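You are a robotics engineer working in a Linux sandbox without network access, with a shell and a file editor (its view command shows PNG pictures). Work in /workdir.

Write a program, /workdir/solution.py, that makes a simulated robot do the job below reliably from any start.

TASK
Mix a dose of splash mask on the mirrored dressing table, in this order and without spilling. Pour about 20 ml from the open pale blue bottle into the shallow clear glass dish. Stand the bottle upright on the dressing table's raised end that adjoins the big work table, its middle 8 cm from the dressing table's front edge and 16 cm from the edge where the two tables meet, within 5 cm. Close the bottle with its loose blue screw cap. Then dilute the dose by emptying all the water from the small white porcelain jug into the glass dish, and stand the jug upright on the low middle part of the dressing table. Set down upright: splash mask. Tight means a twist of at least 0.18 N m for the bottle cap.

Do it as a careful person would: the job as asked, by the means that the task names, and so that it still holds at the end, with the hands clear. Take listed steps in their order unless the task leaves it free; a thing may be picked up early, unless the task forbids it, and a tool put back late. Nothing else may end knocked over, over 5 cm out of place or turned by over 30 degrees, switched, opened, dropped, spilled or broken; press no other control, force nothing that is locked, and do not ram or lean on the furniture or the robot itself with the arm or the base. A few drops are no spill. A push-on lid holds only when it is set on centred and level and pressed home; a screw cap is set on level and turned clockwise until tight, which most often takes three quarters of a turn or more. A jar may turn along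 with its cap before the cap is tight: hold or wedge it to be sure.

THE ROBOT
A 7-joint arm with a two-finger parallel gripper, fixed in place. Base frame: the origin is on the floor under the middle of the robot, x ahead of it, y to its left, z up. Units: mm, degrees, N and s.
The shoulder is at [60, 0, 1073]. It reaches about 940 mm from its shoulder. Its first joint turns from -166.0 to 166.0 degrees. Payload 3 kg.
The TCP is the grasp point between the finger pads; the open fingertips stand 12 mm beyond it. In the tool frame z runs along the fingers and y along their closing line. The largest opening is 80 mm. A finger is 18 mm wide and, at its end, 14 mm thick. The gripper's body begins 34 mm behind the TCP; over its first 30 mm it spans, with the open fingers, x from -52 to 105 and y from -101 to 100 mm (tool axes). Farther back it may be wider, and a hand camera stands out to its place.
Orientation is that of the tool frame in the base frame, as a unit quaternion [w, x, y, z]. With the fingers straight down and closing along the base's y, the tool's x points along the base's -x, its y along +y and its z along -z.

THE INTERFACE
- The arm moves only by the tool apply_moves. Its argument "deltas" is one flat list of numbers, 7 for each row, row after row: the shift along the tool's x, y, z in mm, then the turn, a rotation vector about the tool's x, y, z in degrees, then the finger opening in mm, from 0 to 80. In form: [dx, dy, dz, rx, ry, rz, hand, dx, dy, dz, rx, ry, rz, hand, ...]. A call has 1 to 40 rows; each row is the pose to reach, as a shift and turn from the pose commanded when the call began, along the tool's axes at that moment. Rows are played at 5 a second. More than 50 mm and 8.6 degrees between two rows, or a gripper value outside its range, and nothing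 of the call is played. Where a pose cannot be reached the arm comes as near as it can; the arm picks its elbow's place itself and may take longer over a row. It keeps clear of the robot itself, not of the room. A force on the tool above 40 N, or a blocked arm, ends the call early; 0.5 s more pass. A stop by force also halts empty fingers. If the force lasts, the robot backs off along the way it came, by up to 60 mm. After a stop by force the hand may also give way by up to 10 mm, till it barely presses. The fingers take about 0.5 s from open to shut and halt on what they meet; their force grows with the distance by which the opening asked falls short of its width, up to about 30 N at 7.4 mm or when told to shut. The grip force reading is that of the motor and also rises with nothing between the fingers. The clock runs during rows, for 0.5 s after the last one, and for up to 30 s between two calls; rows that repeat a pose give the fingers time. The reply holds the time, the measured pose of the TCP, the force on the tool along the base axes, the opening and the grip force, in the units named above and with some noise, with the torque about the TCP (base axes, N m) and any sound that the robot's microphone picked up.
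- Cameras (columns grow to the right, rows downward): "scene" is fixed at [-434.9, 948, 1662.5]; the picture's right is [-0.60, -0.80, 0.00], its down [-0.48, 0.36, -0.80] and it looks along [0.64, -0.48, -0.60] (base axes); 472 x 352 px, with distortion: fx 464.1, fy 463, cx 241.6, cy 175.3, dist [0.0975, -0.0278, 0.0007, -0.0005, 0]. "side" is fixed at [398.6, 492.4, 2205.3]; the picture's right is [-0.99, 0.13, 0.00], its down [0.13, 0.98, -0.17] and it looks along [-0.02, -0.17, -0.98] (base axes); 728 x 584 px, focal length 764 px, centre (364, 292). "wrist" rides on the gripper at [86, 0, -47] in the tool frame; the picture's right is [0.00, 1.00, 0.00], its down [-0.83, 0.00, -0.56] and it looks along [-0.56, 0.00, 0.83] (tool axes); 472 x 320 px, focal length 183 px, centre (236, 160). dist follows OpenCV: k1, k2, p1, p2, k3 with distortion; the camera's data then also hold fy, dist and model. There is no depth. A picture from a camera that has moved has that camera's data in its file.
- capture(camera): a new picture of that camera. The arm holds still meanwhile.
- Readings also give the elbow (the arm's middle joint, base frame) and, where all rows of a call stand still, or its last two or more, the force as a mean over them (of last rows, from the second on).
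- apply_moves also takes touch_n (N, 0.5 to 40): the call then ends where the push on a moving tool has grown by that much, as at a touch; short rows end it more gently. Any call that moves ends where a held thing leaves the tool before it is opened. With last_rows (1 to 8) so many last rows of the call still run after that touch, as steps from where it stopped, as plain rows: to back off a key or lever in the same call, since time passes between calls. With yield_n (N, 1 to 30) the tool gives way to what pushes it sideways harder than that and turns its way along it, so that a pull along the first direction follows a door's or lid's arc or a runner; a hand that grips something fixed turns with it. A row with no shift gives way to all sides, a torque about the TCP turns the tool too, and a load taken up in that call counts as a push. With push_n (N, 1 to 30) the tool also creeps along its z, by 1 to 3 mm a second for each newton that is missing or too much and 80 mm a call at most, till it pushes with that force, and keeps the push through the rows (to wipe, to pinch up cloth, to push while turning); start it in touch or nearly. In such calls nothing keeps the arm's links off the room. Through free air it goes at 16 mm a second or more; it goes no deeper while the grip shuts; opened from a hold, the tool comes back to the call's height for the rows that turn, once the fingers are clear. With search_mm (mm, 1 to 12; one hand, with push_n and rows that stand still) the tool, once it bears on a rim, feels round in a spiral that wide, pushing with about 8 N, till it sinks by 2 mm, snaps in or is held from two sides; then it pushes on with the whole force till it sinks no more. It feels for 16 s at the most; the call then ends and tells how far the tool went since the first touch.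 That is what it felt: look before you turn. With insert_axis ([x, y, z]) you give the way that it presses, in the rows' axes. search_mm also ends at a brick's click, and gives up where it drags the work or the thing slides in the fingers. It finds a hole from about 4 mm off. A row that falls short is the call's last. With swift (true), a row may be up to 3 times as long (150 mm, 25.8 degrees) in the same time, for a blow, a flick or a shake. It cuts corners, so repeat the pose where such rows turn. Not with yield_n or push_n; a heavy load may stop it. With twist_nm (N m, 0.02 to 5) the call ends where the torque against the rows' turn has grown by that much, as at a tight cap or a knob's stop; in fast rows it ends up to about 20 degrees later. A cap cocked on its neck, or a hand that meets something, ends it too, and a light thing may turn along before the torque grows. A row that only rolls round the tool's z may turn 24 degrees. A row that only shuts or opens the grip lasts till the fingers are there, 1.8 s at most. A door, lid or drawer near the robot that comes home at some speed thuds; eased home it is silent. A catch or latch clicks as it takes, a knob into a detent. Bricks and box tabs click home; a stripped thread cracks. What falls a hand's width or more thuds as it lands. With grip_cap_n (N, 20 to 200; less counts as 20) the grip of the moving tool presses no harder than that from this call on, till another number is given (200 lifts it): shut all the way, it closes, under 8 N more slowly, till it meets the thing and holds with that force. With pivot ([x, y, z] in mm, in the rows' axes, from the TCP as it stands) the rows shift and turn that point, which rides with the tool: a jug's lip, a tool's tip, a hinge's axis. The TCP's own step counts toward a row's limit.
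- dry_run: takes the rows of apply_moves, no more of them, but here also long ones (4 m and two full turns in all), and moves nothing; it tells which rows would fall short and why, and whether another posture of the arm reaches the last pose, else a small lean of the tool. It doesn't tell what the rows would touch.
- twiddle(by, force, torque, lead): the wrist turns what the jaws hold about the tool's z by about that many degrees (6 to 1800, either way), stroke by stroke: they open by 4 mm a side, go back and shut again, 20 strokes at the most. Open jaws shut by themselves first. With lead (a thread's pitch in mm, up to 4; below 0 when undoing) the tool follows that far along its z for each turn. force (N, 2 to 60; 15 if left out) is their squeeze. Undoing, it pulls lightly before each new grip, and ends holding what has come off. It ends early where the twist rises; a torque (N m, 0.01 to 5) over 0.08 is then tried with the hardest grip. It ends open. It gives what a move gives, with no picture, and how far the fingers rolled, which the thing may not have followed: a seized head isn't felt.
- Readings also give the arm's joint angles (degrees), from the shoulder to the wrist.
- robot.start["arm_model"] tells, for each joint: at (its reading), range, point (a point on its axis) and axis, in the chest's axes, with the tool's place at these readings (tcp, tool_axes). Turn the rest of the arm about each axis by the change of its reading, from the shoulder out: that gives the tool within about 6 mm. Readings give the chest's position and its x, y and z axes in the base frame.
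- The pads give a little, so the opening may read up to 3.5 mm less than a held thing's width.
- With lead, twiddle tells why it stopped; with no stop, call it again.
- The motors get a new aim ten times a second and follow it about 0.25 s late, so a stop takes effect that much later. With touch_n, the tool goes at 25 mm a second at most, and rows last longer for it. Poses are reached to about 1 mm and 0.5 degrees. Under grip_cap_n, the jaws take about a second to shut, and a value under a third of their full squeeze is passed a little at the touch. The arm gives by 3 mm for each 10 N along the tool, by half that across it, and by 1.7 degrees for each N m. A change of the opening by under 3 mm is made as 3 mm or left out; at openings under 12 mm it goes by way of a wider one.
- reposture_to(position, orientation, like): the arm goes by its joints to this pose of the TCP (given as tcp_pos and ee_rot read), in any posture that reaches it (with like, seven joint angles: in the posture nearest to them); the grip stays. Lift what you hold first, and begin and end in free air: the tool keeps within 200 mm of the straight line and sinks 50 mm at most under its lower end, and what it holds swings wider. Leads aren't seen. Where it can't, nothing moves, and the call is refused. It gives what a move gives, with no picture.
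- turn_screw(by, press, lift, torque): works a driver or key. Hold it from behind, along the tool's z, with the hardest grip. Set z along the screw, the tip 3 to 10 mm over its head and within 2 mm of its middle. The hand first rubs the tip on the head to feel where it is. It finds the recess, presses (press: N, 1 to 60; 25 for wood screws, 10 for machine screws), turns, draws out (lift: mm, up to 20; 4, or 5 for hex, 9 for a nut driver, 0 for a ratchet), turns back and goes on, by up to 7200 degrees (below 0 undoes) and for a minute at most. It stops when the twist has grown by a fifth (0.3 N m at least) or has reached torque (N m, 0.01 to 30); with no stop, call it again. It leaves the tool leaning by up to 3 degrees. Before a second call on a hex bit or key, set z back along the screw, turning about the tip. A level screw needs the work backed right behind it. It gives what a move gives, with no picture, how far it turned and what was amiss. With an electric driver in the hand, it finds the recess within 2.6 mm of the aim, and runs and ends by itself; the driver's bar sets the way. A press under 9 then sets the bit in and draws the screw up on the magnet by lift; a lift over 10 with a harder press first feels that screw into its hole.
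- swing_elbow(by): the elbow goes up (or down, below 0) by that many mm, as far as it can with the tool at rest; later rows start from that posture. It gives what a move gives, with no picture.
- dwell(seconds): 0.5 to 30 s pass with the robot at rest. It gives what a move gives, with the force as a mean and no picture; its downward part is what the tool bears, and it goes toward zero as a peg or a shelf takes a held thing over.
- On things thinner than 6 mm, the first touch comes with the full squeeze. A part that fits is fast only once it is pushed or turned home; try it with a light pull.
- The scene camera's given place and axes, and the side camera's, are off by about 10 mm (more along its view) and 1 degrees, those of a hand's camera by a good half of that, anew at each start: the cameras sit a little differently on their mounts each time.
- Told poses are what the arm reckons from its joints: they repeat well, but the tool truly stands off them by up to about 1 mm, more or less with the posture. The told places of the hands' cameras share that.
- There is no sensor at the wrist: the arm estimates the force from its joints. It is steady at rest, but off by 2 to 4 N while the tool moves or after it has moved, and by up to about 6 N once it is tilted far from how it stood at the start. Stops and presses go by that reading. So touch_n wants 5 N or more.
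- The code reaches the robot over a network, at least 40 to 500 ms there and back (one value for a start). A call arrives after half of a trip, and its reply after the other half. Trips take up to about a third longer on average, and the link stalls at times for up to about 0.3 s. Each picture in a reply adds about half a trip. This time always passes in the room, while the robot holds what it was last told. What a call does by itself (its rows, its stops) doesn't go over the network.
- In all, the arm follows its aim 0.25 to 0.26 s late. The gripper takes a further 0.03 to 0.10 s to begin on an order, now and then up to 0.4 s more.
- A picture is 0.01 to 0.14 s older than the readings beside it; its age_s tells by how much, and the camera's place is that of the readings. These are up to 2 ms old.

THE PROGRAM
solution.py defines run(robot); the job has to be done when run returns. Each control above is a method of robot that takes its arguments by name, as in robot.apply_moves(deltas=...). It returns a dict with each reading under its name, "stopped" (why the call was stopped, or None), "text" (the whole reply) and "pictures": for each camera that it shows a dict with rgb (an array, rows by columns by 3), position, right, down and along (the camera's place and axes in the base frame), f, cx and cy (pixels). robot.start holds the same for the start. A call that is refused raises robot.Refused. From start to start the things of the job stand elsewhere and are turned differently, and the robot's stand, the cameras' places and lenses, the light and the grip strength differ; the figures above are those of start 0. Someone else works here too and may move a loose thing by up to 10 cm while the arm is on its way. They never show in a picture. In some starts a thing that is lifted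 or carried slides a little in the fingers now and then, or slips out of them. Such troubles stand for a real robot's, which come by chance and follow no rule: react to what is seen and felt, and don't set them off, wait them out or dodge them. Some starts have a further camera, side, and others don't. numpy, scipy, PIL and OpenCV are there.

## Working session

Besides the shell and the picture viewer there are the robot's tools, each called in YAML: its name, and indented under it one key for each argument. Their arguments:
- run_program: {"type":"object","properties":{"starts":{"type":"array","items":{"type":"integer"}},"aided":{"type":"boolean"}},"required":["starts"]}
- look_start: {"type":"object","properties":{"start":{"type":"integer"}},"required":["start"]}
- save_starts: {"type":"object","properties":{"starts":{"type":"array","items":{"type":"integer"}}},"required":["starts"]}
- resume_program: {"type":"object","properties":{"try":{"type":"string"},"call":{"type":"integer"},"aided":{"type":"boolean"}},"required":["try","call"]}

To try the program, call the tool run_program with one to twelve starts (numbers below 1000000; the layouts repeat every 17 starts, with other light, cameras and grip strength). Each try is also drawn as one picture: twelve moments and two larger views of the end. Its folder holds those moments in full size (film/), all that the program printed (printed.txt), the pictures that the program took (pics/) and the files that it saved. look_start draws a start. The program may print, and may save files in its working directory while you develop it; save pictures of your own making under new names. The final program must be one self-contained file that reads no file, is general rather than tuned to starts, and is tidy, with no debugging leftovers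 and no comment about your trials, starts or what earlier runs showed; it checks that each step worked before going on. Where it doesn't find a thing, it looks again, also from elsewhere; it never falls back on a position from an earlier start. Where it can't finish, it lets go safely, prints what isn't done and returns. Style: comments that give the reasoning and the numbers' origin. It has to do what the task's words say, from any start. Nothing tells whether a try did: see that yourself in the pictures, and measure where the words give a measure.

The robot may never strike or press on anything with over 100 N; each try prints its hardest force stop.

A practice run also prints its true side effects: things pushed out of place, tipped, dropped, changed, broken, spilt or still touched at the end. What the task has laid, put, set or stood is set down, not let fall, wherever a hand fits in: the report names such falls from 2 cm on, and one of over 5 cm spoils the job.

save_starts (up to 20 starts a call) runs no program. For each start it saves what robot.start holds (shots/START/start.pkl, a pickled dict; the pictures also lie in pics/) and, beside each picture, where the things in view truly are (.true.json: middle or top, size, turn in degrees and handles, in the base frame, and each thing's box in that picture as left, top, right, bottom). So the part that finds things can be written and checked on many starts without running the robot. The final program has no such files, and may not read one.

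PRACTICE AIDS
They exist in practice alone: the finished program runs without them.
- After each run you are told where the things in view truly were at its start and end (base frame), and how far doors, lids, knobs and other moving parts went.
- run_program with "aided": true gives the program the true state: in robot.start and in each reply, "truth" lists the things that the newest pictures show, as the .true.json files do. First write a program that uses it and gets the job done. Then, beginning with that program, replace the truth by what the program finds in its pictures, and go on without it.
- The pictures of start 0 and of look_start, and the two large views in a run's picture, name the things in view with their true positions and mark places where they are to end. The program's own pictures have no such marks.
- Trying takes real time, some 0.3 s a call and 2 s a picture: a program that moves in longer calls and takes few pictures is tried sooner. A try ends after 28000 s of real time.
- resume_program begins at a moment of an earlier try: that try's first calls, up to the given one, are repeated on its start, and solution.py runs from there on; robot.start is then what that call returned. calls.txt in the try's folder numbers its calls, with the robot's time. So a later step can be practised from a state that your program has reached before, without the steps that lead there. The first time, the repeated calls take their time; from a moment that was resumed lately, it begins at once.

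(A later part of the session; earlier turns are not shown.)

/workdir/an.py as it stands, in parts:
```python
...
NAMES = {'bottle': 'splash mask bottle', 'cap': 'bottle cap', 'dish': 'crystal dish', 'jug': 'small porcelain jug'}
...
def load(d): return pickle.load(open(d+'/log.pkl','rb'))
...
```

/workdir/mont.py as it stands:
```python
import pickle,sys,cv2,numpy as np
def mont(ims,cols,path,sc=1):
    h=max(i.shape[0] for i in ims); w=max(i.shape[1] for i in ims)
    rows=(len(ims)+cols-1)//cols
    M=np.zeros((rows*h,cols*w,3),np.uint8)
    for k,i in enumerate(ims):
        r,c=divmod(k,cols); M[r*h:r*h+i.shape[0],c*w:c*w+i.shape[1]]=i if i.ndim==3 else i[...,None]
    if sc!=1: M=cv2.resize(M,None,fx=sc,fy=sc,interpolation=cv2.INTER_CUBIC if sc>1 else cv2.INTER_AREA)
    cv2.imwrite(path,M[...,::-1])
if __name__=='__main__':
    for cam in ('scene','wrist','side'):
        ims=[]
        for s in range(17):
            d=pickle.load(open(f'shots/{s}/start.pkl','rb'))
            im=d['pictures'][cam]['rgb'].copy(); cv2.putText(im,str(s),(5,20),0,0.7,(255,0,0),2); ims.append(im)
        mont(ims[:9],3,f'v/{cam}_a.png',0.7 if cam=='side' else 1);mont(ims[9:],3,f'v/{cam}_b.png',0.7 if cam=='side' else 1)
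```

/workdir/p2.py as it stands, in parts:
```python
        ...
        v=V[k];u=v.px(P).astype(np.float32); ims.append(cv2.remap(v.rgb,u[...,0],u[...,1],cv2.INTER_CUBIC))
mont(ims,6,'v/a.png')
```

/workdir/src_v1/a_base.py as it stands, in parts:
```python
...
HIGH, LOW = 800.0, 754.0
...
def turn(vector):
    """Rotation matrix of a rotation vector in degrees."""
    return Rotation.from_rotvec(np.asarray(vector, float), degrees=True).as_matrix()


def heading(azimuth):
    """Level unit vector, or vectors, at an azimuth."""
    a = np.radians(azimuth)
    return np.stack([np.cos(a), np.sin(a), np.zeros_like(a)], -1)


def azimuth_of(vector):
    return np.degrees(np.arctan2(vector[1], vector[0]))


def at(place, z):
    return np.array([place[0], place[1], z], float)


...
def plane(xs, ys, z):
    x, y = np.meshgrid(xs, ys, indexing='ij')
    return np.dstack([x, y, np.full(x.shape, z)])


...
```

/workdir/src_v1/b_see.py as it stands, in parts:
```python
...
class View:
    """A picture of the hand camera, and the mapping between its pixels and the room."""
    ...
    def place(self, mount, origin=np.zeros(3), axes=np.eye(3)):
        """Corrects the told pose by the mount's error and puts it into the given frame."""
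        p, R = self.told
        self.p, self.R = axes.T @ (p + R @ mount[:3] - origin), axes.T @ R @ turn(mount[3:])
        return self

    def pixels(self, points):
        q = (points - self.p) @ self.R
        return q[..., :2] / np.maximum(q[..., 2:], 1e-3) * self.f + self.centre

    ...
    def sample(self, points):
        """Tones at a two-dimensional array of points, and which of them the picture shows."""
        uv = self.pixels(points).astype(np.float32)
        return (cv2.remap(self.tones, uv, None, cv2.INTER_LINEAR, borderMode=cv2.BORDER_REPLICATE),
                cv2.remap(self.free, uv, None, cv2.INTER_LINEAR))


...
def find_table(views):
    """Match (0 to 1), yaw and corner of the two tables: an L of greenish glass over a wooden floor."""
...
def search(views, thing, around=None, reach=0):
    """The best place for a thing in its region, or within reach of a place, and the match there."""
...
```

run_program:
  starts: [1,2,3,5,6,7]
  aided: true

```text
start 1: the program ran to its end; ended at 321 s after 187 calls; force stops 3, the hardest at 40 N; side effects: none; picture: runs/027_start1/film.png
truly, at the start (base frame, mm): splash mask bottle middle [379.0, 663.0, 867.0], turned -135.0 degrees; crystal dish middle [367.0, 544.0, 770.0], turned -62.0 degrees; dressing table book end top [247.0, 672.0, 800.0], turned -135.0 degrees; small porcelain jug middle [650.0, 233.0, 795.0], turned -114.0 degrees; dressing table top top [629.0, 446.0, 754.0], turned -135.0 degrees
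truly, at the end (base frame, mm): splash mask bottle middle [286.0, 641.0, 867.0], turned -19.0 degrees; crystal dish middle [367.0, 544.0, 770.0], turned -62.0 degrees; dressing table book end top [247.0, 672.0, 800.0], turned -135.0 degrees; small porcelain jug middle [650.0, 233.0, 795.0], turned -114.0 degrees; dressing table top top [629.0, 446.0, 754.0], turned -135.0 degrees; bottle cap middle [286.0, 641.0, 932.0], turned -66.0 degrees; jar lid middle [352.0, 731.0, 829.0], turned -45.0 degrees; small glass jar middle [352.0, 731.0, 816.0], turned -45.0 degrees; book cover middle [423.0, 832.0, 886.0], turned to -0.0 degrees (shut 0.0, open 175.0); black hardback book middle [422.0, 832.0, 878.0], turned -135.0 degrees; green hardback book middle [412.0, 841.0, 852.0], turned -135.0 degrees; jar lid middle [159.0, 852.0, 839.0], turned -45.0 degrees; gold bead bracelet middle [520.0, 694.0, 839.0], turned -95.0 degrees; beige paperback book middle [412.0, 842.0, 825.0], turned -135.0 degrees; clay mask jar middle [159.0, 852.0, 821.0], turned -45.0 degrees; white paperback book middle [406.0, 840.0, 809.0], turned -134.0 degrees
truly, parts that move: dressing table top right drawer slides from 0 (shut) to 273 (open) mm: 0 at the start, 0 to 0 on the way, 0 at the end; floss case lid turns from 0 (shut) to 115 (open) degrees: -0 at the start, -0 to -0 on the way, -0 at the end; book cover turns from 0 (shut) to 175 (open) degrees: -0 at the start, -0 to -0 on the way, -0 at the end; dressing table top left drawer slides from 0 (shut) to 273 (open) mm: 0 at the start, 0 to 0 on the way, 0 at the end; jewelry box top drawer slides from 0 (shut) to 95 (open) mm: 0 at the start, 0 to 0 on the way, 0 at the end
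tighten_cap the cap is not tight
tighten_cap the cap is not tight
tighten_cap the cap is not tight
not done: tighten_cap

start 2: the program ran to its end; ended at 335 s after 219 calls; force stops 0; side effects: none; picture: runs/027_start2/film.png
truly, at the start (base frame, mm): splash mask bottle middle [286.0, 683.0, 867.0], turned -105.0 degrees; crystal dish middle [318.0, 530.0, 770.0], turned -135.0 degrees; dressing table book end top [177.0, 672.0, 800.0], turned -135.0 degrees; small porcelain jug middle [623.0, 188.0, 795.0], turned 161.0 degrees; dressing table top top [559.0, 446.0, 754.0], turned -135.0 degrees; bottle cap middle [134.0, 700.0, 815.0], turned -135.0 degrees; jar lid middle [281.0, 731.0, 829.0], turned -45.0 degrees
truly, at the end (base frame, mm): splash mask bottle middle [227.0, 621.0, 867.0], turned -4.0 degrees; crystal dish middle [318.0, 530.0, 770.0], turned -135.0 degrees; dressing table book end top [177.0, 672.0, 800.0], turned -135.0 degrees; small porcelain jug middle [564.0, 268.0, 795.0], turned -36.0 degrees; dressing table top top [559.0, 446.0, 754.0], turned -135.0 degrees; torn-off sachet strip middle [545.0, 384.0, 754.0], its own corners [[564.0, 432.0, 754.0], [502.0, 345.0, 754.0], [517.0, 327.0, 754.0], [589.0, 429.0, 754.0]], 100% lying open; used backing paper middle [454.0, 457.0, 763.0], its own corners [[380.0, 441.0, 764.0], [389.0, 453.0, 764.0], [483.0, 412.0, 765.0], [474.0, 400.0, 761.0]], 58% lying open; torn mask sachet middle [435.0, 442.0, 758.0], its own corners [[530.0, 446.0, 757.0], [445.0, 537.0, 757.0], [342.0, 440.0, 760.0], [426.0, 349.0, 759.0]], 100% lying open; flower stopper middle [548.0, 571.0, 851.0], turned -83.0 degrees; wooden incense holder middle [713.0, 365.0, 763.0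], turned -132.0 degrees; lower mask half middle [664.0, 483.0, 755.0], its own corners [[598.0, 499.0, 755.0], [666.0, 415.0, 755.0], [762.0, 425.0, 755.0], [628.0, 591.0, 755.0]], 100% lying open; perfume bottle middle [549.0, 574.0, 795.0], turned -83.0 degrees; floss case lid middle [489.0, 583.0, 783.0], turned to -0.0 degrees (shut 0.0, open 115.0); dressing table wide drawer middle [527.0, 419.0, 662.0], slid to 0.0 (shut 0.0, open 257.0); jar lid middle [416.0, 573.0, 774.0], turned -45.0 degrees; dental floss case middle [489.0, 583.0, 767.0], turned -67.0 degrees
truly, parts that move: dressing table top right drawer slides from 0 (shut) to 273 (open) mm: 0 at the start, 0 to 0 on the way, 0 at the end; floss case lid turns from 0 (shut) to 115 (open) degrees: -0 at the start, -0 to -0 on the way, -0 at the end; book cover turns from 0 (shut) to 175 (open) degrees: -0 at the start, -0 to -0 on the way, -0 at the end; dressing table top left drawer slides from 0 (shut) to 273 (open) mm: 0 at the start, 0 to 0 on the way, 0 at the end; jewelry box top drawer slides from 0 (shut) to 95 (open) mm: 0 at the start, 0 to 0 on the way, 0 at the end; dressing table wide drawer slides from 0 (shut) to 257 (open) mm: 0 at the start, 0 to 0 on the way, 0 at the end; dressing table second right drawer slides from 0 (shut) to 273 (open) mm: 0 at the start, 0 to 0 on the way, 0 at the end

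start 3: the program ran to its end; ended at 314 s after 187 calls; force stops 3, the hardest at 40 N; side effects: none; picture: runs/027_start3/film.png
truly, at the start (base frame, mm): splash mask bottle middle [385.0, 591.0, 867.0], turned 107.0 degrees; crystal dish middle [402.0, 466.0, 770.0], turned 38.0 degrees; dressing table book end top [247.0, 601.0, 800.0], turned -135.0 degrees; small porcelain jug middle [728.0, 123.0, 795.0], turned 52.0 degrees; dressing table top top [629.0, 375.0, 754.0], turned -135.0 degrees; bottle cap middle [205.0, 629.0, 815.0], turned -135.0 degrees
truly, at the end (base frame, mm): splash mask bottle middle [285.0, 567.0, 867.0], turned -157.0 degrees; crystal dish middle [402.0, 466.0, 770.0], turned 38.0 degrees; dressing table book end top [247.0, 601.0, 800.0], turned -135.0 degrees; small porcelain jug middle [728.0, 123.0, 795.0], turned 52.0 degrees; dressing table top top [629.0, 375.0, 754.0], turned -135.0 degrees; bottle cap middle [285.0, 567.0, 932.0], turned -91.0 degrees; jar lid middle [352.0, 660.0, 829.0], turned -45.0 degrees; small glass jar middle [352.0, 660.0, 816.0], turned -45.0 degrees; book cover middle [423.0, 762.0, 886.0], turned to -0.0 degrees (shut 0.0, open 175.0); black hardback book middle [422.0, 761.0, 878.0], turned -135.0 degrees; green hardback book middle [412.0, 770.0, 852.0], turned -135.0 degrees; jar lid middle [159.0, 781.0, 839.0], turned -45.0 degrees; gold bead bracelet middle [520.0, 624.0, 839.0], turned -95.0 degrees; beige paperback book middle [412.0, 772.0, 825.0], turned -135.0 degrees; white paperback book middle [406.0, 770.0, 809.0], turned -134.0 degrees; clay mask jar middle [159.0, 781.0, 821.0], turned -45.0 degrees
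truly, parts that move: dressing table top right drawer slides from 0 (shut) to 273 (open) mm: 0 at the start, 0 to 0 on the way, 0 at the end; floss case lid turns from 0 (shut) to 115 (open) degrees: -0 at the start, -0 to -0 on the way, -0 at the end; book cover turns from 0 (shut) to 175 (open) degrees: -0 at the start, -0 to -0 on the way, -0 at the end; dressing table top left drawer slides from 0 (shut) to 273 (open) mm: 0 at the start, 0 to 0 on the way, 0 at the end; jewelry box top drawer slides from 0 (shut) to 95 (open) mm: 0 at the start, 0 to 0 on the way, 0 at the end
tighten_cap the cap is not tight
tighten_cap the cap is not tight
tighten_cap the cap is not tight
not done: tighten_cap

start 5: the program ran to its end; ended at 367 s after 222 calls; force stops 0; side effects: none; picture: runs/027_start5/film.png
truly, at the start (base frame, mm): splash mask bottle middle [348.0, 716.0, 867.0], turned 55.0 degrees; crystal dish middle [353.0, 566.0, 770.0], turned -135.0 degrees; dressing table book end top [212.0, 707.0, 800.0], turned -135.0 degrees; small porcelain jug middle [685.0, 223.0, 795.0], turned 134.0 degrees; dressing table top top [594.0, 481.0, 754.0], turned -135.0 degrees
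truly, at the end (base frame, mm): splash mask bottle middle [261.0, 658.0, 867.0], turned 151.0 degrees; crystal dish middle [353.0, 566.0, 770.0], turned -135.0 degrees; dressing table book end top [212.0, 707.0, 800.0], turned -135.0 degrees; small porcelain jug middle [600.0, 305.0, 795.0], turned -33.0 degrees; dressing table top top [594.0, 481.0, 754.0], turned -135.0 degrees; torn-off sachet strip middle [580.0, 419.0, 754.0], its own corners [[599.0, 467.0, 754.0], [538.0, 380.0, 754.0], [553.0, 362.0, 754.0], [624.0, 465.0, 754.0]], 100% lying open; used backing paper middle [490.0, 492.0, 763.0], its own corners [[416.0, 476.0, 764.0], [424.0, 488.0, 764.0], [518.0, 447.0, 765.0], [509.0, 435.0, 761.0]], 58% lying open; torn mask sachet middle [470.0, 477.0, 758.0], its own corners [[565.0, 481.0, 757.0], [480.0, 572.0, 757.0], [377.0, 475.0, 760.0], [461.0, 384.0, 759.0]], 100% lying open; flower stopper middle [583.0, 606.0, 851.0], turned -83.0 degrees; wooden incense holder middle [748.0, 400.0, 763.0], turned -132.0 degrees; lower mask half middle [700.0, 518.0, 755.0], its own corners [[633.0, 534.0, 755.0], [701.0, 450.0, 755.0], [797.0, 460.0, 755.0], [663.0, 626.0, 755.0]], 100% lying open; perfume bottle middle [584.0, 609.0, 795.0], turned -83.0 degrees; floss case lid middle [524.0, 619.0, 783.0], turned to -0.0 degrees (shut 0.0, open 115.0); jar lid middle [451.0, 608.0, 774.0], turned -45.0 degrees; dressing table wide drawer middle [563.0, 455.0, 662.0], slid to 0.0 (shut 0.0, open 257.0); dental floss case middle [524.0, 619.0, 767.0], turned -67.0 degrees
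truly, parts that move: dressing table top right drawer slides from 0 (shut) to 273 (open) mm: 0 at the start, 0 to 0 on the way, 0 at the end; dressing table wide drawer slides from 0 (shut) to 257 (open) mm: 0 at the start, 0 to 0 on the way, 0 at the end; floss case lid turns from 0 (shut) to 115 (open) degrees: -0 at the start, -0 to -0 on the way, -0 at the end; book cover turns from 0 (shut) to 175 (open) degrees: -0 at the start, -0 to -0 on the way, -0 at the end; dressing table top left drawer slides from 0 (shut) to 273 (open) mm: 0 at the start, 0 to 0 on the way, 0 at the end; jewelry box top drawer slides from 0 (shut) to 95 (open) mm: 0 at the start, 0 to 0 on the way, 0 at the end

start 6: the program ran to its end; ended at 341 s after 213 calls; force stops 0; side effects: none; picture: runs/027_start6/film.png
truly, at the start (base frame, mm): splash mask bottle middle [247.0, 720.0, 867.0], turned -138.0 degrees; crystal dish middle [354.0, 495.0, 770.0], turned -135.0 degrees; dressing table book end top [212.0, 636.0, 800.0], turned -135.0 degrees; small porcelain jug middle [605.0, 237.0, 795.0], turned -135.0 degrees; dressing table top top [594.0, 410.0, 754.0], turned -135.0 degrees
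truly, at the end (base frame, mm): splash mask bottle middle [241.0, 612.0, 867.0], turned -21.0 degrees; crystal dish middle [354.0, 495.0, 770.0], turned -135.0 degrees; dressing table book end top [212.0, 636.0, 800.0], turned -135.0 degrees; small porcelain jug middle [581.0, 252.0, 795.0], turned -38.0 degrees; dressing table top top [594.0, 410.0, 754.0], turned -135.0 degrees; torn-off sachet strip middle [580.0, 348.0, 754.0], its own corners [[599.0, 396.0, 754.0], [538.0, 309.0, 754.0], [553.0, 291.0, 754.0], [624.0, 394.0, 754.0]], 100% lying open; used backing paper middle [490.0, 421.0, 763.0], its own corners [[416.0, 406.0, 764.0], [425.0, 417.0, 764.0], [519.0, 376.0, 765.0], [509.0, 364.0, 761.0]], 58% lying open; torn mask sachet middle [470.0, 407.0, 758.0], its own corners [[565.0, 410.0, 757.0], [480.0, 501.0, 757.0], [377.0, 404.0, 760.0], [461.0, 313.0, 759.0]], 100% lying open; flower stopper middle [583.0, 535.0, 851.0], turned -83.0 degrees; wooden incense holder middle [748.0, 329.0, 763.0], turned -132.0 degrees; perfume bottle middle [585.0, 538.0, 795.0], turned -83.0 degrees; floss case lid middle [524.0, 548.0, 783.0], turned to -0.0 degrees (shut 0.0, open 115.0); lower mask half middle [700.0, 448.0, 755.0], its own corners [[633.0, 463.0, 755.0], [701.0, 379.0, 755.0], [797.0, 390.0, 755.0], [663.0, 555.0, 755.0]], 100% lying open; jar lid middle [451.0, 537.0, 774.0], turned -45.0 degrees; dental floss case middle [524.0, 548.0, 767.0], turned -67.0 degrees; gold beaded ring middle [515.0, 602.0, 837.0], turned -135.0 degrees
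truly, parts that move: dressing table top right drawer slides from 0 (shut) to 273 (open) mm: 0 at the start, 0 to 0 on the way, 0 at the end; dressing table wide drawer slides from 0 (shut) to 257 (open) mm: 0 at the start, 0 to 0 on the way, 0 at the end; floss case lid turns from 0 (shut) to 115 (open) degrees: -0 at the start, -0 to -0 on the way, -0 at the end; book cover turns from 0 (shut) to 175 (open) degrees: -0 at the start, -0 to -0 on the way, -0 at the end; dressing table top left drawer slides from 0 (shut) to 273 (open) mm: 0 at the start, 0 to 0 on the way, 0 at the end

start 7: the program ran to its end; ended at 409 s after 240 calls; force stops 1, the hardest at 40 N; side effects: none; picture: runs/027_start7/film.png
truly, at the start (base frame, mm): splash mask bottle middle [217.0, 749.0, 867.0], turned 121.0 degrees; crystal dish middle [300.0, 545.0, 770.0], turned 123.0 degrees; dressing table book end top [177.0, 672.0, 800.0], turned -135.0 degrees; small porcelain jug middle [580.0, 245.0, 795.0], turned -41.0 degrees; dressing table top top [559.0, 446.0, 754.0], turned -135.0 degrees; bottle cap middle [134.0, 700.0, 815.0], turned -135.0 degrees; jar lid middle [281.0, 731.0, 829.0], turned -45.0 degrees; small glass jar middle [281.0, 731.0, 816.0], turned -45.0 degrees; jar lid middle [88.0, 852.0, 839.0], turned -45.0 degrees; bamboo stirrer middle [-14.0, 778.0, 803.0], turned 48.0 degrees; clay mask jar middle [88.0, 852.0, 821.0], turned -45.0 degrees; book cover middle [352.0, 832.0, 886.0], turned to -0.0 degrees (shut 0.0, open 175.0); black hardback book middle [351.0, 832.0, 878.0], turned -135.0 degrees; jar lid middle [416.0, 573.0, 774.0], turned -45.0 degrees; gold bead bracelet middle [450.0, 694.0, 839.0], turned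 -95.0 degrees; black jar middle [416.0, 573.0, 766.0], turned -45.0 degrees
truly, at the end (base frame, mm): splash mask bottle middle [223.0, 634.0, 867.0], turned 145.0 degrees; crystal dish middle [300.0, 545.0, 770.0], turned 123.0 degrees; dressing table book end top [177.0, 672.0, 800.0], turned -135.0 degrees; small porcelain jug middle [573.0, 290.0, 795.0], turned -33.0 degrees; dressing table top top [559.0, 446.0, 754.0], turned -135.0 degrees; torn-off sachet strip middle [545.0, 384.0, 754.0], its own corners [[564.0, 432.0, 754.0], [502.0, 345.0, 754.0], [517.0, 327.0, 754.0], [589.0, 429.0, 754.0]], 100% lying open; used backing paper middle [454.0, 457.0, 763.0], its own corners [[380.0, 441.0, 764.0], [389.0, 453.0, 764.0], [483.0, 412.0, 765.0], [474.0, 400.0, 761.0]], 58% lying open; flower stopper middle [548.0, 571.0, 851.0], turned -83.0 degrees; torn mask sachet middle [435.0, 442.0, 758.0], its own corners [[530.0, 446.0, 757.0], [445.0, 537.0, 757.0], [342.0, 440.0, 760.0], [426.0, 349.0, 759.0]], 100% lying open; wooden incense holder middle [713.0, 365.0, 763.0], turned -132.0 degrees; lower mask half middle [664.0, 483.0, 755.0], its own corners [[598.0, 499.0, 755.0], [666.0, 415.0, 755.0], [762.0, 425.0, 755.0], [628.0, 591.0, 755.0]], 100% lying open; perfume bottle middle [549.0, 574.0, 795.0], turned -83.0 degrees; floss case lid middle [489.0, 583.0, 783.0], turned to -0.0 degrees (shut 0.0, open 115.0); jar lid middle [416.0, 573.0, 774.0], turned -45.0 degrees; gold beaded ring middle [479.0, 638.0, 837.0], turned -135.0 degrees; dressing table wide drawer middle [527.0, 419.0, 662.0], slid to 0.0 (shut 0.0, open 257.0)
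truly, parts that move: book cover turns from 0 (shut) to 175 (open) degrees: -0 at the start, -0 to -0 on the way, -0 at the end; dressing table top right drawer slides from 0 (shut) to 273 (open) mm: 0 at the start, 0 to 0 on the way, 0 at the end; dressing table wide drawer slides from 0 (shut) to 257 (open) mm: 0 at the start, 0 to 0 on the way, 0 at the end; floss case lid turns from 0 (shut) to 115 (open) degrees: -0 at the start, -0 to -0 on the way, -0 at the end; dressing table top left drawer slides from 0 (shut) to 273 (open) mm: 0 at the start, 0 to 0 on the way, 0 at the end
tighten_cap the cap is not tight
```

```bash
cd /workdir && python an.py '027*' hop screwed tighten shot trouble shift touched | cut -c1-150 | grep -v shift; python an.py '027*' hold | cut -c1-120 | head -60
```

```text
== runs/027_start1
61 120s touched -0.20
93 175s hop [0. 0. 0.] [  0.5   0.8 -13.3]
103 192s screwed 937.10 [0.00 0.30 -0.50]
118 217s screwed 935.50 [1.80 0.30 -0.40]
140 248s tighten [2.00 -0.80 2.50] [  84.3 -159.7  959.9] stopped in row 7: the force on the tool passed its limit at 40 N (the 
140 248s trouble the cap is not tight
162 280s tighten [-0.90 0.20 36.20] [  83.2 -157.5  959. ] None
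163 282s tighten [0.10 -1.70 2.70] [  84.9 -158.7  959.7] stopped in row 6: the force on the tool passed its limit at 40 N (the 
163 282s trouble the cap is not tight
182 310s tighten [-1.20 1.40 35.90] [  83.5 -157.1  959.1] None
183 312s tighten [1.00 2.20 35.80] [  84.3 -158.5  959.1] None
184 314s tighten [-0.30 0.10 1.40] [  84.7 -157.6  959.7] stopped in row 6: the force on the tool passed its limit at 40 N (the 
184 314s trouble the cap is not tight
== runs/027_start2
61 103s touched -0.10
94 151s hop [0. 0. 0.] [ -0.1   0.7 -13.2]
102 164s screwed 937.40 [-0.70 -0.20 0.70]
120 190s screwed 935.50 [1.10 -0.70 0.10]
143 218s tighten [-1.70 -2.50 34.80] [  82.1 -157.   959.3] None
144 220s tighten [1.30 -0.80 36.50] [  83.1 -158.2  959. ] None
145 222s tighten [-0.70 -3.20 38.00] [  82.8 -157.5  959. ] None
146 224s tighten [-0.40 -2.30 37.80] [  83.1 -157.3  959. ] None
147 227s tighten [-1.00 -0.40 38.30] [  83.2 -157.8  959. ] None
148 229s tighten [-1.00 -0.60 38.30] [  83.3 -157.7  959. ] None
150 232s shot [227.0, 621.0, 867.0] [227.0, 621.0, 932.0] yaw -84.0 rel -80.0 tilt 0
182 278s touched 0.10
215 329s touched 3.20
== runs/027_start3
61 116s touched 1.20
93 169s hop [0. 0. 0.] [  0.6  -0.9 -13.2]
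101 182s screwed 937.40 [2.30 -1.20 1.00]
119 212s screwed 935.60 [-0.10 -1.80 -0.60]
139 240s tighten [-2.30 -2.80 34.30] [  83.9 -159.7  959.1] None
140 242s tighten [1.00 -2.70 3.30] [  84.9 -160.3  959.5] stopped in row 7: the force on the tool passed its limit at 40 N (the 
140 242s trouble the cap is not tight
160 271s tighten [2.10 -2.80 35.20] [  84.1 -159.9  959. ] None
161 274s tighten [1.50 -3.30 38.20] [  84.4 -161.1  958.9] None
162 275s tighten [1.10 -3.40 4.50] [  85.  -160.8  959.4] stopped in row 3: the force on the tool passed its limit at 40 N (the 
162 275s trouble the cap is not tight
182 304s tighten [2.70 2.10 36.80] [  84.8 -159.4  958.8] None
183 306s tighten [1.80 -2.30 38.20] [  84.6 -160.3  959.1] None
184 308s tighten [0.50 -3.00 4.60] [  86.4 -160.3  959.6] stopped in row 5: the force on the tool passed its limit at 40 N (the 
184 308s trouble the cap is not tight
== runs/027_start5
61 110s touched -0.30
95 163s hop [0. 0. 0.] [  0.8   0.1 -13.4]
103 176s screwed 937.50 [0.90 0.60 1.10]
121 204s screwed 935.50 [-0.50 0.00 -0.40]
146 237s tighten [-0.10 -3.10 36.80] [  83.  -159.2  959.1] None
147 239s tighten [0.20 -2.90 35.70] [  84.3 -159.9  958.8] None
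148 241s tighten [0.80 -1.20 37.20] [  83.8 -159.7  958.8] None
149 244s tighten [0.10 -2.70 38.30] [  84.  -159.7  958.8] None
150 246s tighten [0.30 -0.60 37.50] [  84.5 -159.5  958.8] None
151 248s tighten [1.30 -1.00 38.60] [  84.6 -159.6  958.8] None
153 251s shot [261.0, 658.0, 867.0] [261.0, 658.0, 932.0] yaw -87.0 rel 122.0 tilt 0
184 300s touched 0.10
218 361s touched 1.00
== runs/027_start6
61 108s touched -0.80
96 162s hop [0. 0. 0.] [  0.    0.3 -13.5]
104 174s screwed 937.30 [-0.60 0.30 0.80]
118 196s screwed 935.90 [0.10 1.30 1.90]
138 222s tighten [-5.40 -1.80 36.00] [  82.9 -157.5  958.9] None
139 224s tighten [1.80 -1.20 35.40] [  83.6 -158.9  959. ] None
140 226s tighten [-1.10 -3.20 39.60] [  82.7 -158.9  959. ] None
141 228s tighten [-2.10 1.40 35.70] [  82.7 -156.6  959. ] None
142 231s tighten [-2.30 0.80 37.70] [  83.4 -157.   959. ] None
143 233s tighten [-1.90 -0.10 37.00] [  83.7 -157.4  959. ] None
145 236s shot [241.0, 612.0, 867.0] [241.0, 612.0, 932.0] yaw -64.0 rel -43.0 tilt 0
176 281s touched 0.10
209 334s touched 1.10
== runs/027_start7
61 116s touched 1.40
95 173s hop [0. 0. 0.] [  0.7  -0.5 -13.3]
103 187s screwed 937.50 [0.00 -0.80 0.90]
119 214s screwed 935.00 [1.80 -0.30 2.10]
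141 245s tighten [-1.20 -1.00 35.50] [  86.2 -162.1  959.4] None
142 247s tighten [1.20 -1.90 36.20] [  86.6 -163.5  959.5] None
143 250s tighten [0.10 -4.30 38.20] [  86.6 -163.3  959.5] None
144 252s tighten [1.70 -1.50 6.60] [  87.9 -163.   959.6] stopped in row 7: the force on the tool passed its limit at 40 N (the 
144 252s trouble the cap is not tight
166 285s tighten [-1.00 1.30 37.00] [  86.7 -161.2  959.2] None
167 287s tighten [1.80 -1.70 36.50] [  87.7 -162.5  959. ] None
168 290s tighten [2.40 0.40 37.60] [  87.3 -162.4  959.1] None
169 292s tighten [2.60 -1.20 38.80] [  87.7 -162.7  959.1] None
170 294s tighten [2.60 0.30 40.10] [  87.7 -162.8  959.1] None
171 296s tighten [2.50 -2.70 40.30] [  88.  -163.6  959.2] None
173 300s shot [228.0, 628.0, 867.0] [228.0, 628.0, 932.0] yaw -157.0 rel 56.0 tilt 0
203 345s touched 0.00
236 402s touched 0.50
== runs/027_start1
42 84s hold bottle true-belief [0.4 0.1 0.6] tilt 0 belief 0.3 open 41.3 
44 87s hold bottle true-belief [0.3 0.8 1.5] tilt 0 belief 0.4 open 41.3 
46 93s hold bottle true-belief [0.9 0.5 1.3] tilt 50 belief 49.9 open 41.3 
56 111s hold bottle true-belief [0.7 0.7 1. ] tilt 0 belief 0.3 open 41.3 
59 116s hold bottle true-belief [0.2 0.6 1.3] tilt 0 belief 0.3 open 41.3 
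78 148s hold cap true-belief [-1.2 -0.3  0. ] tilt 0 belief 0.3 open 24.9 
80 151s hold cap true-belief [-1.   0.2 -0.3] tilt 0 belief 0.3 open 24.9 
89 166s hold cap true-belief [-0.7  1.2  0. ] tilt 0 belief 0.1 open 24.9 
== runs/027_start2
42 73s hold bottle true-belief [-0.1 -0.7 -0.6] tilt 1 belief 0.7 open 41.3 
44 75s hold bottle true-belief [ 0.5  0.4 -0.7] tilt 1 belief 0.5 open 41.3 
46 81s hold bottle true-belief [ 0.6  0.4 -0.8] tilt 50 belief 49.9 open 41.3 
56 95s hold bottle true-belief [-0.1 -0.1 -0.7] tilt 1 belief 0.4 open 41.3 
59 100s hold bottle true-belief [-0.3  0.  -0.7] tilt 1 belief 0.4 open 41.3 
81 131s hold cap true-belief [-0.1 -0.4 -0. ] tilt 0 belief 0.1 open 25.0 
83 134s hold cap true-belief [-0.1  0.4 -0.7] tilt 0 belief 0.3 open 25.0 
92 146s hold cap true-belief [-0.2 -0.2  0.2] tilt 0 belief 0.5 open 25.0 
174 263s hold jug true-belief [ 0.6 -0.2  0.5] tilt 0 belief 0.2 open 36.5 
176 265s hold jug true-belief [ 0.8 -0.4  0.3] tilt 0 belief 0.3 open 36.5 
180 275s hold jug true-belief [1.3 0.3 0.6] tilt 0 belief 0.3 open 36.5 
193 293s hold jug true-belief [-1.2 -0.6  0.9] tilt 0 belief 0.2 open 27.5 
195 296s hold jug true-belief [-1.4  0.1  0.9] tilt 0 belief 0.1 open 27.5 
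197 302s hold jug true-belief [ 0.2  0.3 -1.1] tilt 71 belief 65.0 open 27.2 
200 305s hold jug true-belief [-0.2 -0.3 -1.2] tilt 76 belief 69.8 open 27.2 
202 307s hold jug true-belief [ 0.   0.1 -0.2] tilt 76 belief 69.9 open 27.2 
204 309s hold jug true-belief [-0.5  0.3 -1.1] tilt 76 belief 69.9 open 27.2 
206 311s hold jug true-belief [-0.7  0.1 -1. ] tilt 76 belief 69.9 open 27.2 
208 315s hold jug true-belief [-0.7  0.1 -1. ] tilt 76 belief 69.9 open 27.2 
210 322s hold jug true-belief [-0.4  0.6 -0.9] tilt 6 belief 0.3 open 27.2 
213 326s hold jug true-belief [-0.9  0.  -1.2] tilt 6 belief 0.3 open 27.2 
== runs/027_start3
42 81s hold bottle true-belief [-0.3  0.5 -1. ] tilt 0 belief 0.2 open 41.6 
44 84s hold bottle true-belief [-0.7  0.4  1.3] tilt 1 belief 0.3 open 41.3 
46 90s hold bottle true-belief [-0.4 -0.   1.2] tilt 50 belief 49.8 open 41.3 
56 107s hold bottle true-belief [-1.  -0.3  0.5] tilt 1 belief 0.1 open 41.3 
59 113s hold bottle true-belief [-0.8 -0.1  0.6] tilt 1 belief 0.2 open 41.3 
80 146s hold cap true-belief [0.1 0.3 0.2] tilt 1 belief 0.2 open 24.8 
82 150s hold cap true-belief [-0.2  0.  -0.4] tilt 1 belief 0.2 open 24.8 
91 163s hold cap true-belief [ 0.9  0.4 -0. ] tilt 0 belief 0.2 open 24.8 
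== runs/027_start5
42 78s hold bottle true-belief [ 0.7 -0.3  1.5] tilt 0 belief 0.3 open 41.6 
44 80s hold bottle true-belief [ 0.2 -0.4  1. ] tilt 0 belief 0.3 open 41.6 
46 87s hold bottle true-belief [0.7 0.3 0.7] tilt 50 belief 50.0 open 41.6 
56 102s hold bottle true-belief [0.6 0.3 0.8] tilt 0 belief 0.4 open 41.6 
59 107s hold bottle true-belief [ 0.1 -0.2  0.6] tilt 0 belief 0.0 open 41.6 
80 138s hold cap true-belief [-0.6  0.7 -0. ] tilt 0 belief 0.4 open 24.6 
82 142s hold cap true-belief [-0.8 -0.4  0.5] tilt 0 belief 0.3 open 24.6 
91 155s hold cap true-belief [-0.2  0.2 -0.7] tilt 1 belief 0.4 open 24.6 
176 284s hold jug true-belief [0.6 0.7 0.3] tilt 0 belief 0.3 open 36.2 
178 286s hold jug true-belief [0.5 0.2 0.6] tilt 0 belief 0.3 open 36.2 
182 297s hold jug true-belief [0.1 0.3 0.5] tilt 1 belief 0.2 open 36.2 
196 322s hold jug true-belief [-1.   0.6 -0.1] tilt 0 belief 0.4 open 27.2 
198 325s hold jug true-belief [-1.2  0.4 -0.3] tilt 0 belief 0.3 open 27.2 
200 331s hold jug true-belief [-0.9  0.1 -0.3] tilt 65 belief 64.8 open 27.2 
203 334s hold jug true-belief [-1.2 -0.2 -0.5] tilt 70 belief 70.1 open 27.2 
205 337s hold jug true-belief [-1.4  0.3  0.2] tilt 70 belief 70.1 open 27.2 
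207 339s hold jug true-belief [-0.8  0.4 -0.6] tilt 70 belief 70.1 open 27.2 
209 341s hold jug true-belief [-1.2  0.6  0. ] tilt 70 belief 70.1 open 27.2 
211 346s hold jug true-belief [-1.2  0.6  0. ] tilt 70 belief 70.1 open 27.2 
```

```bash
cd /workdir && cat > q8.py <<'E'
from an import *
for d in sorted(glob.glob('runs/'+sys.argv[1])):
    st,L=load(d); s=''; r0=None
    for e in L:
        if e[0]=='note' and e[2] in('hop','screwed','tighten','shot'):
            T=e[4]['T']; b,c=T[NAMES['bottle']],T[NAMES['cap']]
            rel=(c['yaw']-b['yaw'])
            if e[2]=='hop': r0=rel
            s+=' %s%d'%(e[2][:2] if e[2]!='tighten' else '',(r0-rel-180)%360+180 if e[2]!='hop' else 0)+('*' if e[2]=='tighten' and e[3][2] else '')+('/' if b['tilt'] else '')
    print(d[5:],s)
E
python q8.py '027*'; python an.py '027*' hold | python -c "
import sys,re
for l in sys.stdin:
    m=re.search(r'\[(.*?)\] tilt (\d+) belief ([\d.]+)',l)
    if not m: print(l.strip()); continue
    v=[abs(float(x)) for x in m[1].split()]
    if max(v)>1.9 or abs(int(m[2])-float(m[3]))>1.5: print(l.strip())
"; python an.py '027*' close last dish handle stop| awk '{print}' | cut -c1-110 | grep -E "==|last|dish|STOP|handle" | head -90
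```

```text
027_start1  ho0 sc239 sc337 348* 350 351* 350 351 351*
027_start2  ho0 sc234 sc338 350 351 352 352 351 351 sh352
027_start3  ho0 sc234 sc336 345 349* 349 350 350* 350 351 350*
027_start5  ho0 sc237/ sc337 348 350 350 350 351 351 sh351
027_start6  ho0 sc234 sc337 348 348 349/ 348 350 350 sh350
027_start7  ho0 sc224 sc336/ 346 349 350 351* 351 351 350 350 351 351 sh350
== runs/027_start1
== runs/027_start2
197 302s hold jug true-belief [ 0.2  0.3 -1.1] tilt 71 belief 65.0 open 27.2
200 305s hold jug true-belief [-0.2 -0.3 -1.2] tilt 76 belief 69.8 open 27.2
202 307s hold jug true-belief [ 0.   0.1 -0.2] tilt 76 belief 69.9 open 27.2
204 309s hold jug true-belief [-0.5  0.3 -1.1] tilt 76 belief 69.9 open 27.2
206 311s hold jug true-belief [-0.7  0.1 -1. ] tilt 76 belief 69.9 open 27.2
208 315s hold jug true-belief [-0.7  0.1 -1. ] tilt 76 belief 69.9 open 27.2
210 322s hold jug true-belief [-0.4  0.6 -0.9] tilt 6 belief 0.3 open 27.2
213 326s hold jug true-belief [-0.9  0.  -1.2] tilt 6 belief 0.3 open 27.2
== runs/027_start3
== runs/027_start5
== runs/027_start6
42 75s hold bottle true-belief [ 0.2 -0.4 -2.1] tilt 1 belief 0.3 open 41.0
56 100s hold bottle true-belief [ 0.4 -0.5 -2.7] tilt 0 belief 0.3 open 41.0
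191 306s hold jug true-belief [-2.  -0.1  0.8] tilt 65 belief 64.8 open 27.5
198 313s hold jug true-belief [-2.5 -0.2  0.2] tilt 71 belief 70.3 open 27.5
200 316s hold jug true-belief [-2.4 -0.2  0.1] tilt 71 belief 70.3 open 27.5
202 320s hold jug true-belief [-2.4 -0.2  0.1] tilt 71 belief 70.3 open 27.5
== runs/027_start7
56 108s hold bottle true-belief [-0.4 -0.1  1.8] tilt 3 belief 0.1 open 40.8
59 113s hold bottle true-belief [-0.4  0.3  1.6] tilt 3 belief 0.2 open 40.8
== runs/027_start1
27 58s close dish [  79. -289.] err [-0.2  1. ] score 0.14
36 76s last bottle [ 171.9 -213.9] err [ 0.6 -0.1] score 0.83
38 78s last bottle [ 171.9 -213.9] err [ 0.6 -0.1] score 0.89
49 96s dish dish [  79. -290.] err [-0.2  0. ] score 0.08
74 142s last cap [ 74.3 -67.2] err [ 0.8 -2.1] score 0.52
140 STOP stopped in row 7: the force on the tool passed its limit at 40 N (the readings are from after the sto
163 STOP stopped in row 6: the force on the tool passed its limit at 40 N (the readings are from after the sto
184 STOP stopped in row 6: the force on the tool passed its limit at 40 N (the readings are from after the sto
== runs/027_start2
27 50s close dish [  84. -286.] err [-0.2 -0.3] score 0.17
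36 66s last bottle [ 171.  -154.5] err [1.9 0.1] score 0.85
38 68s last bottle [ 171.  -154.5] err [1.9 0.1] score 0.81
49 83s dish dish [  85. -285.] err [0.8 0.7] score 0.08
74 122s last cap [ 74.4 -35.3] err [1.2 0.2] score 0.42
157 241s close dish [  84. -286.] err [-0.2 -0.3] score 0.17
164 251s handle -60.0 true -64
167 254s last jug [  58.7 -736.9] err [1.2 1.5] score 0.54
187 287s last jug [  80.7 -655.2] err [1.5 0.9] score 0.87
189 289s last jug [  79.7 -655.2] err [0.5 0.9] score 0.82
198 302s dish dish [  86. -285.] err [1.8 0.7] score 0.05
== runs/027_start3
27 56s close dish [ 100. -320.] err [ 0.5 -0.2] score 0.12
36 74s last bottle [ 175.4 -219. ] err [-0.1  0.1] score 0.89
38 76s last bottle [ 175.4 -220. ] err [-0.1 -0.9] score 0.89
49 93s dish dish [  99. -321.] err [-0.5 -1.2] score 0.07
74 138s last cap [ 73.1 -65. ] err [-1.5  0.4] score 0.84
140 STOP stopped in row 7: the force on the tool passed its limit at 40 N (the readings are from after the sto
162 STOP stopped in row 3: the force on the tool passed its limit at 40 N (the readings are from after the sto
184 STOP stopped in row 5: the force on the tool passed its limit at 40 N (the readings are from after the sto
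== runs/027_start5
27 54s close dish [  86. -290.] err [ 0.5 -0.1] score 0.13
36 70s last bottle [ 187.6 -180.4] err [ 0.  -0.4] score 0.90
38 72s last bottle [ 186.6 -179.4] err [-1.   0.6] score 0.83
49 89s dish dish [  87. -290.] err [ 1.5 -0.1] score 0.05
74 131s last cap [ 73.6 -42.1] err [-1.  -1.1] score 0.78
160 261s close dish [  85. -291.] err [-0.5 -1.1] score 0.12
167 272s handle -93.0 true -91
171 277s last jug [  79.  -761.1] err [-0.6  0.7] score 0.66
190 315s last jug [  78.4 -655. ] err [ 0.3 -0.4] score 0.86
192 317s last jug [  79.4 -654. ] err [1.3 0.6] score 0.84
201 331s dish dish [ 187. -331.] err [101.5 -41.1] score 0.05
== runs/027_start6
27 52s close dish [  84. -317.] err [-0.9 -1. ] score 0.15
36 69s last bottle [170.4 -81.6] err [ 3.5 -0.8] score 0.85
38 71s last bottle [169.4 -81.6] err [ 2.5 -0.8] score 0.84
49 87s dish dish [  85. -316.] err [0.1 0. ] score 0.08
74 128s last cap [ 74.9 -66.5] err [ 1.4 -0.7] score 0.62
152 245s close dish [  84. -317.] err [-0.9 -1. ] score 0.16
159 256s handle 3.0 true 0
162 260s last jug [  78.6 -677.6] err [ 1.9 -1.6] score 0.60
181 290s last jug [  80.6 -656.1] err [ 2.  -1.5] score 0.80
183 292s last jug [  80.6 -655.1] err [ 2.  -0.5] score 0.79
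192 306s dish dish [ 192. -353.] err [107.1 -37. ] score 0.04
== runs/027_start7
27 56s close dish [  76. -277.] err [-0.7 -0.1] score 0.14
36 74s last bottle [171.8 -76. ] err [2.5 1.1] score 0.81
38 76s last bottle [170.8 -76. ] err [1.5 1.1] score 0.82
49 94s dish dish [  77. -276.] err [0.3 0.9] score 0.07
74 138s last cap [ 77.1 -49.1] err [0.2 0.7] score 0.57
144 STOP stopped in row 7: the force on the tool passed its limit at 40 N (the readings are from after the sto
180 310s close dish [  76. -277.] err [-0.7 -0.1] score 0.15
187 321s handle 93.0 true 92
191 327s last jug [  49.6 -690.8] err [1.1 1. ] score 0.56
208 354s last jug [  80.5 -653.9] err [2.4 1.3] score 0.87
210 357s last jug [  79.5 -654.9] err [1.4 0.3] score 0.84
219 371s dish dish [  77. -277.] err [ 0.3 -0.1] score 0.06
```

```bash
cd /workdir && cat > f1.py <<'E'
from an import *
from mont import mont
def true_frame(L):
    for e in L:
        if e[0]=='call' and 'dressing table book end' in e[4]['truth']:
            t=e[4]['truth']['dressing table book end']; yaw=t['yaw']+180; c=np.array(t.get('top',t.get('centre')))
            A=turn([0,0,yaw]); return at(c-A@[85,-117,0],0),A
def survey_views(L):
    n=[e[1] for e in L if e[0]=='note'][0]; ctx=[e[4] for e in L if e[0]=='note'][0]
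    return [e[4]['picture'] for e in L if e[0]=='call' and e[1]<=n and 'picture' in e[4]],ctx
if __name__=='__main__':
    ims=[]
    for d in sorted(glob.glob('runs/'+sys.argv[1])):
        st,L=load(d); o,A=true_frame(L); P,ctx=survey_views(L)
        m,yaw,corner=find_table([View(p) for p in P[:4]])
        print(d,'coarse',m.round(2),A.T@(corner-o),round((yaw-azimuth_of(A[:,0])+180)%360-180,1),'fit',A.T@(ctx['origin']-o),round(azimuth_of(A.T@ctx['axes'][:,0]),2))
        if len(sys.argv)>2 and d.endswith(sys.argv[2]):
            for p in P:
                v=View(p).place(ctx['mount'],o,A); uv=v.pixels(plane(np.arange(-360,200,2.),np.arange(-400,160,2.),HIGH)).astype(np.float32)
                im=cv2.remap(v.rgb,uv,None,cv2.INTER_LINEAR); im[::8,200]=(255,0,0); im[180,::8]=(255,0,0); ims.append(im)
    if ims: mont(ims,5,'v/a.png')
E
python - <<'E'
import pickle
st,L=pickle.load(open('/workdir/runs/027_start2/log.pkl','rb'))
print([t for t in st['truth'] if 'book end' in t['name']])
E
python f1.py '02[07]*' start2
```

```text
[{'name': 'dressing table book end', 'top': [177.0, 672.0, 800.0], 'size': [140.0, 220.0], 'yaw': -135.0}]
runs/020_start0 coarse 0.57 [ 6.3 -0.5  0. ] -1.0 fit [-0.6 -0.7  0. ] -0.26
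runs/020_start4 coarse 0.65 [10. -2.  0.] 0.0 fit [-0.1  0.1  0. ] -0.13
runs/027_start1 coarse 0.6 [  7.3 -12.4   0. ] -1.0 fit [ 1.9 -1.9  0. ] -0.35
runs/027_start2 coarse 0.58 [  7.5 -21.1   0. ] -1.0 fit [  1.3 -31.    0. ] -0.25
runs/027_start3 coarse 0.63 [ -3.3 -11.2   0. ] -1.0 fit [ 0.8 -1.9  0. ] -0.22
runs/027_start5 coarse 0.59 [-7.9 -2.2  0. ] 1.0 fit [  0.7 -26.2   0. ] -0.22
runs/027_start6 coarse 0.57 [  7.5 -10.9   0. ] -1.0 fit [ 2.8 -0.5  0. ] -0.36
runs/027_start7 coarse 0.57 [ 1.6 -2.9  0. ] 1.0 fit [ -4.2 -19.7   0. ] 2.0
```

View /workdir/v/a.png

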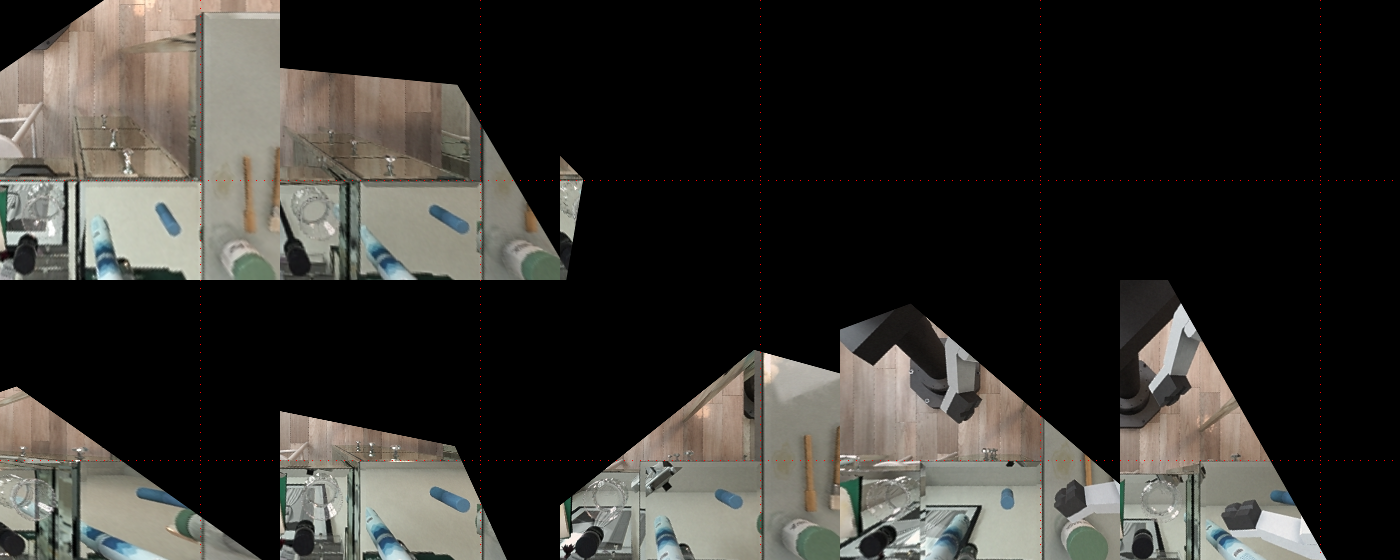

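```bash
cd /workdir && cat > f2.py <<'E'
from f1 import *
import matplotlib; matplotlib.use('Agg'); import matplotlib.pyplot as plt
ds=sorted(glob.glob('runs/02[07]*')); fig,ax=plt.subplots(len(ds),6,figsize=(18,13))
offs=np.arange(-50,51.)
for i,d in enumerate(ds):
    st,L=load(d); o,A=true_frame(L); P,ctx=survey_views(L); V=[View(p).place(ctx['mount'],o,A) for p in P]
    for j,(a,b,n) in enumerate((((-10,0),(-320,0),90),((10,0),(140,0),90),((10,-245),(140,-245),90),((10,-855),(140,-855),90),((0,-10),(0,-235),0),((0,-865),(0,-1090),0))):
        pts=np.linspace(at(a,HIGH),at(b,HIGH),50)+offs[:,None,None]*heading(n); tot=0;seen=0
        for v in V:
            (t1,s1),(t0,s0)=v.sample(pts+1.5*heading(n)),v.sample(pts-1.5*heading(n))
            e=np.linalg.norm((np.tanh((t1-t0)*[1,2,2]/0.06)*(s1*s0)[...,None]).mean(1),axis=1); tot=tot+e; seen=seen+(s1*s0).mean(1)
        ax[i,j].plot(offs,tot/np.maximum(seen,1)); ax[i,j].axvline(0,c='r',lw=.5)
plt.tight_layout(); plt.savefig('v/a.png',dpi=75)
E
python f2.py
```

```text
Traceback (most recent call last):
  File "/workdir/f2.py", line 2, in <module>
    import matplotlib; matplotlib.use('Agg'); import matplotlib.pyplot as plt
    ^^^^^^^^^^^^^^^^^
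ModuleNotFoundError: No module named 'matplotlib'
```

View /workdir/v/a.png

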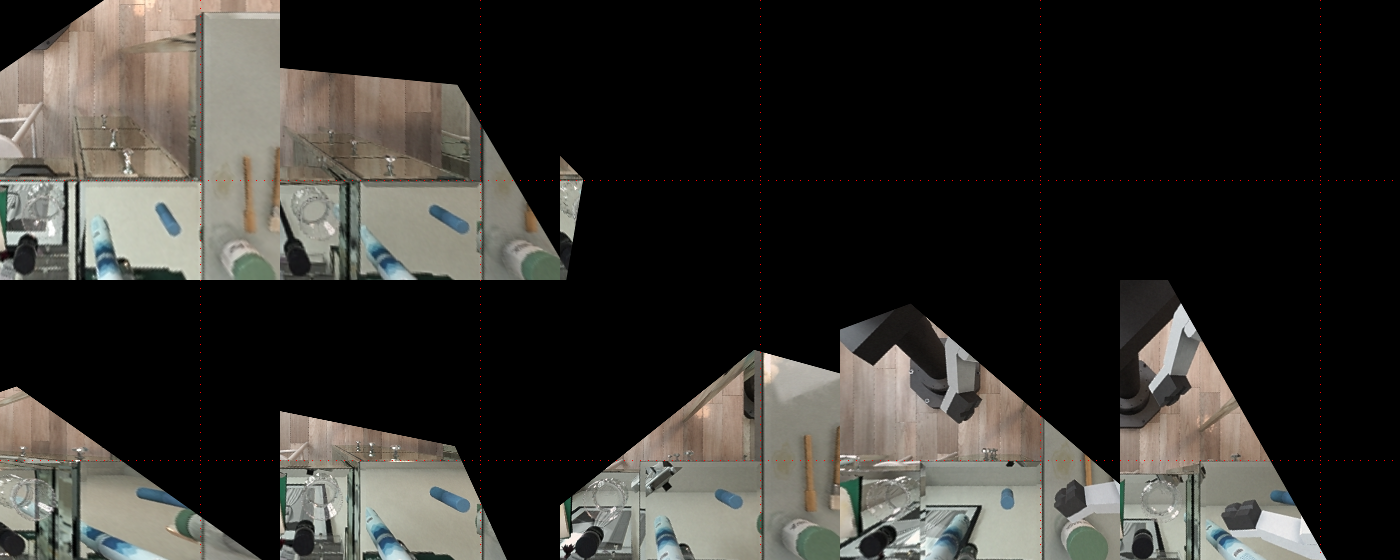

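```bash
cd /workdir && cat >> mont.py <<'E'
def plot(curves,w=230,h=110,lo=None,hi=None,mark=None,text=''):
    im=np.full((h,w,3),255,np.uint8); cols=[(0,0,0),(200,0,0),(0,140,0),(0,0,220),(200,120,0),(150,0,150)]
    lo=min(np.min(c) for c in curves) if lo is None else lo; hi=max(np.max(c) for c in curves) if hi is None else hi
    if mark is not None: im[:,int(mark*(w-1))]=(255,150,150)
    for k,c in enumerate(curves):
        pts=np.c_[np.linspace(0,w-1,len(c)),(h-2)*(1-(np.array(c)-lo)/(hi-lo+1e-9))].round().astype(np.int32); cv2.polylines(im,[pts],False,cols[k%6],1,cv2.LINE_AA)
    im[-1]=im[:,-1]=128; cv2.putText(im,text,(3,12),0,0.4,(0,0,200),1); return im
E
python - <<'E'
s=open('f2.py').read()
s=s.replace("import matplotlib; matplotlib.use('Agg'); import matplotlib.pyplot as plt","from mont import plot").replace("fig,ax=plt.subplots(len(ds),6,figsize=(18,13))","ims=[]")
s=s.replace("ax[i,j].plot(offs,tot/np.maximum(seen,1)); ax[i,j].axvline(0,c='r',lw=.5)","ims.append(plot([tot/np.maximum(seen,1)],lo=0,hi=1.4,mark=.5))").replace("plt.tight_layout(); plt.savefig('v/a.png',dpi=75)","mont(ims,6,'v/a.png')")
open('f2.py','w').write(s)
E
python f2.py
```

```text
(no output)
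```

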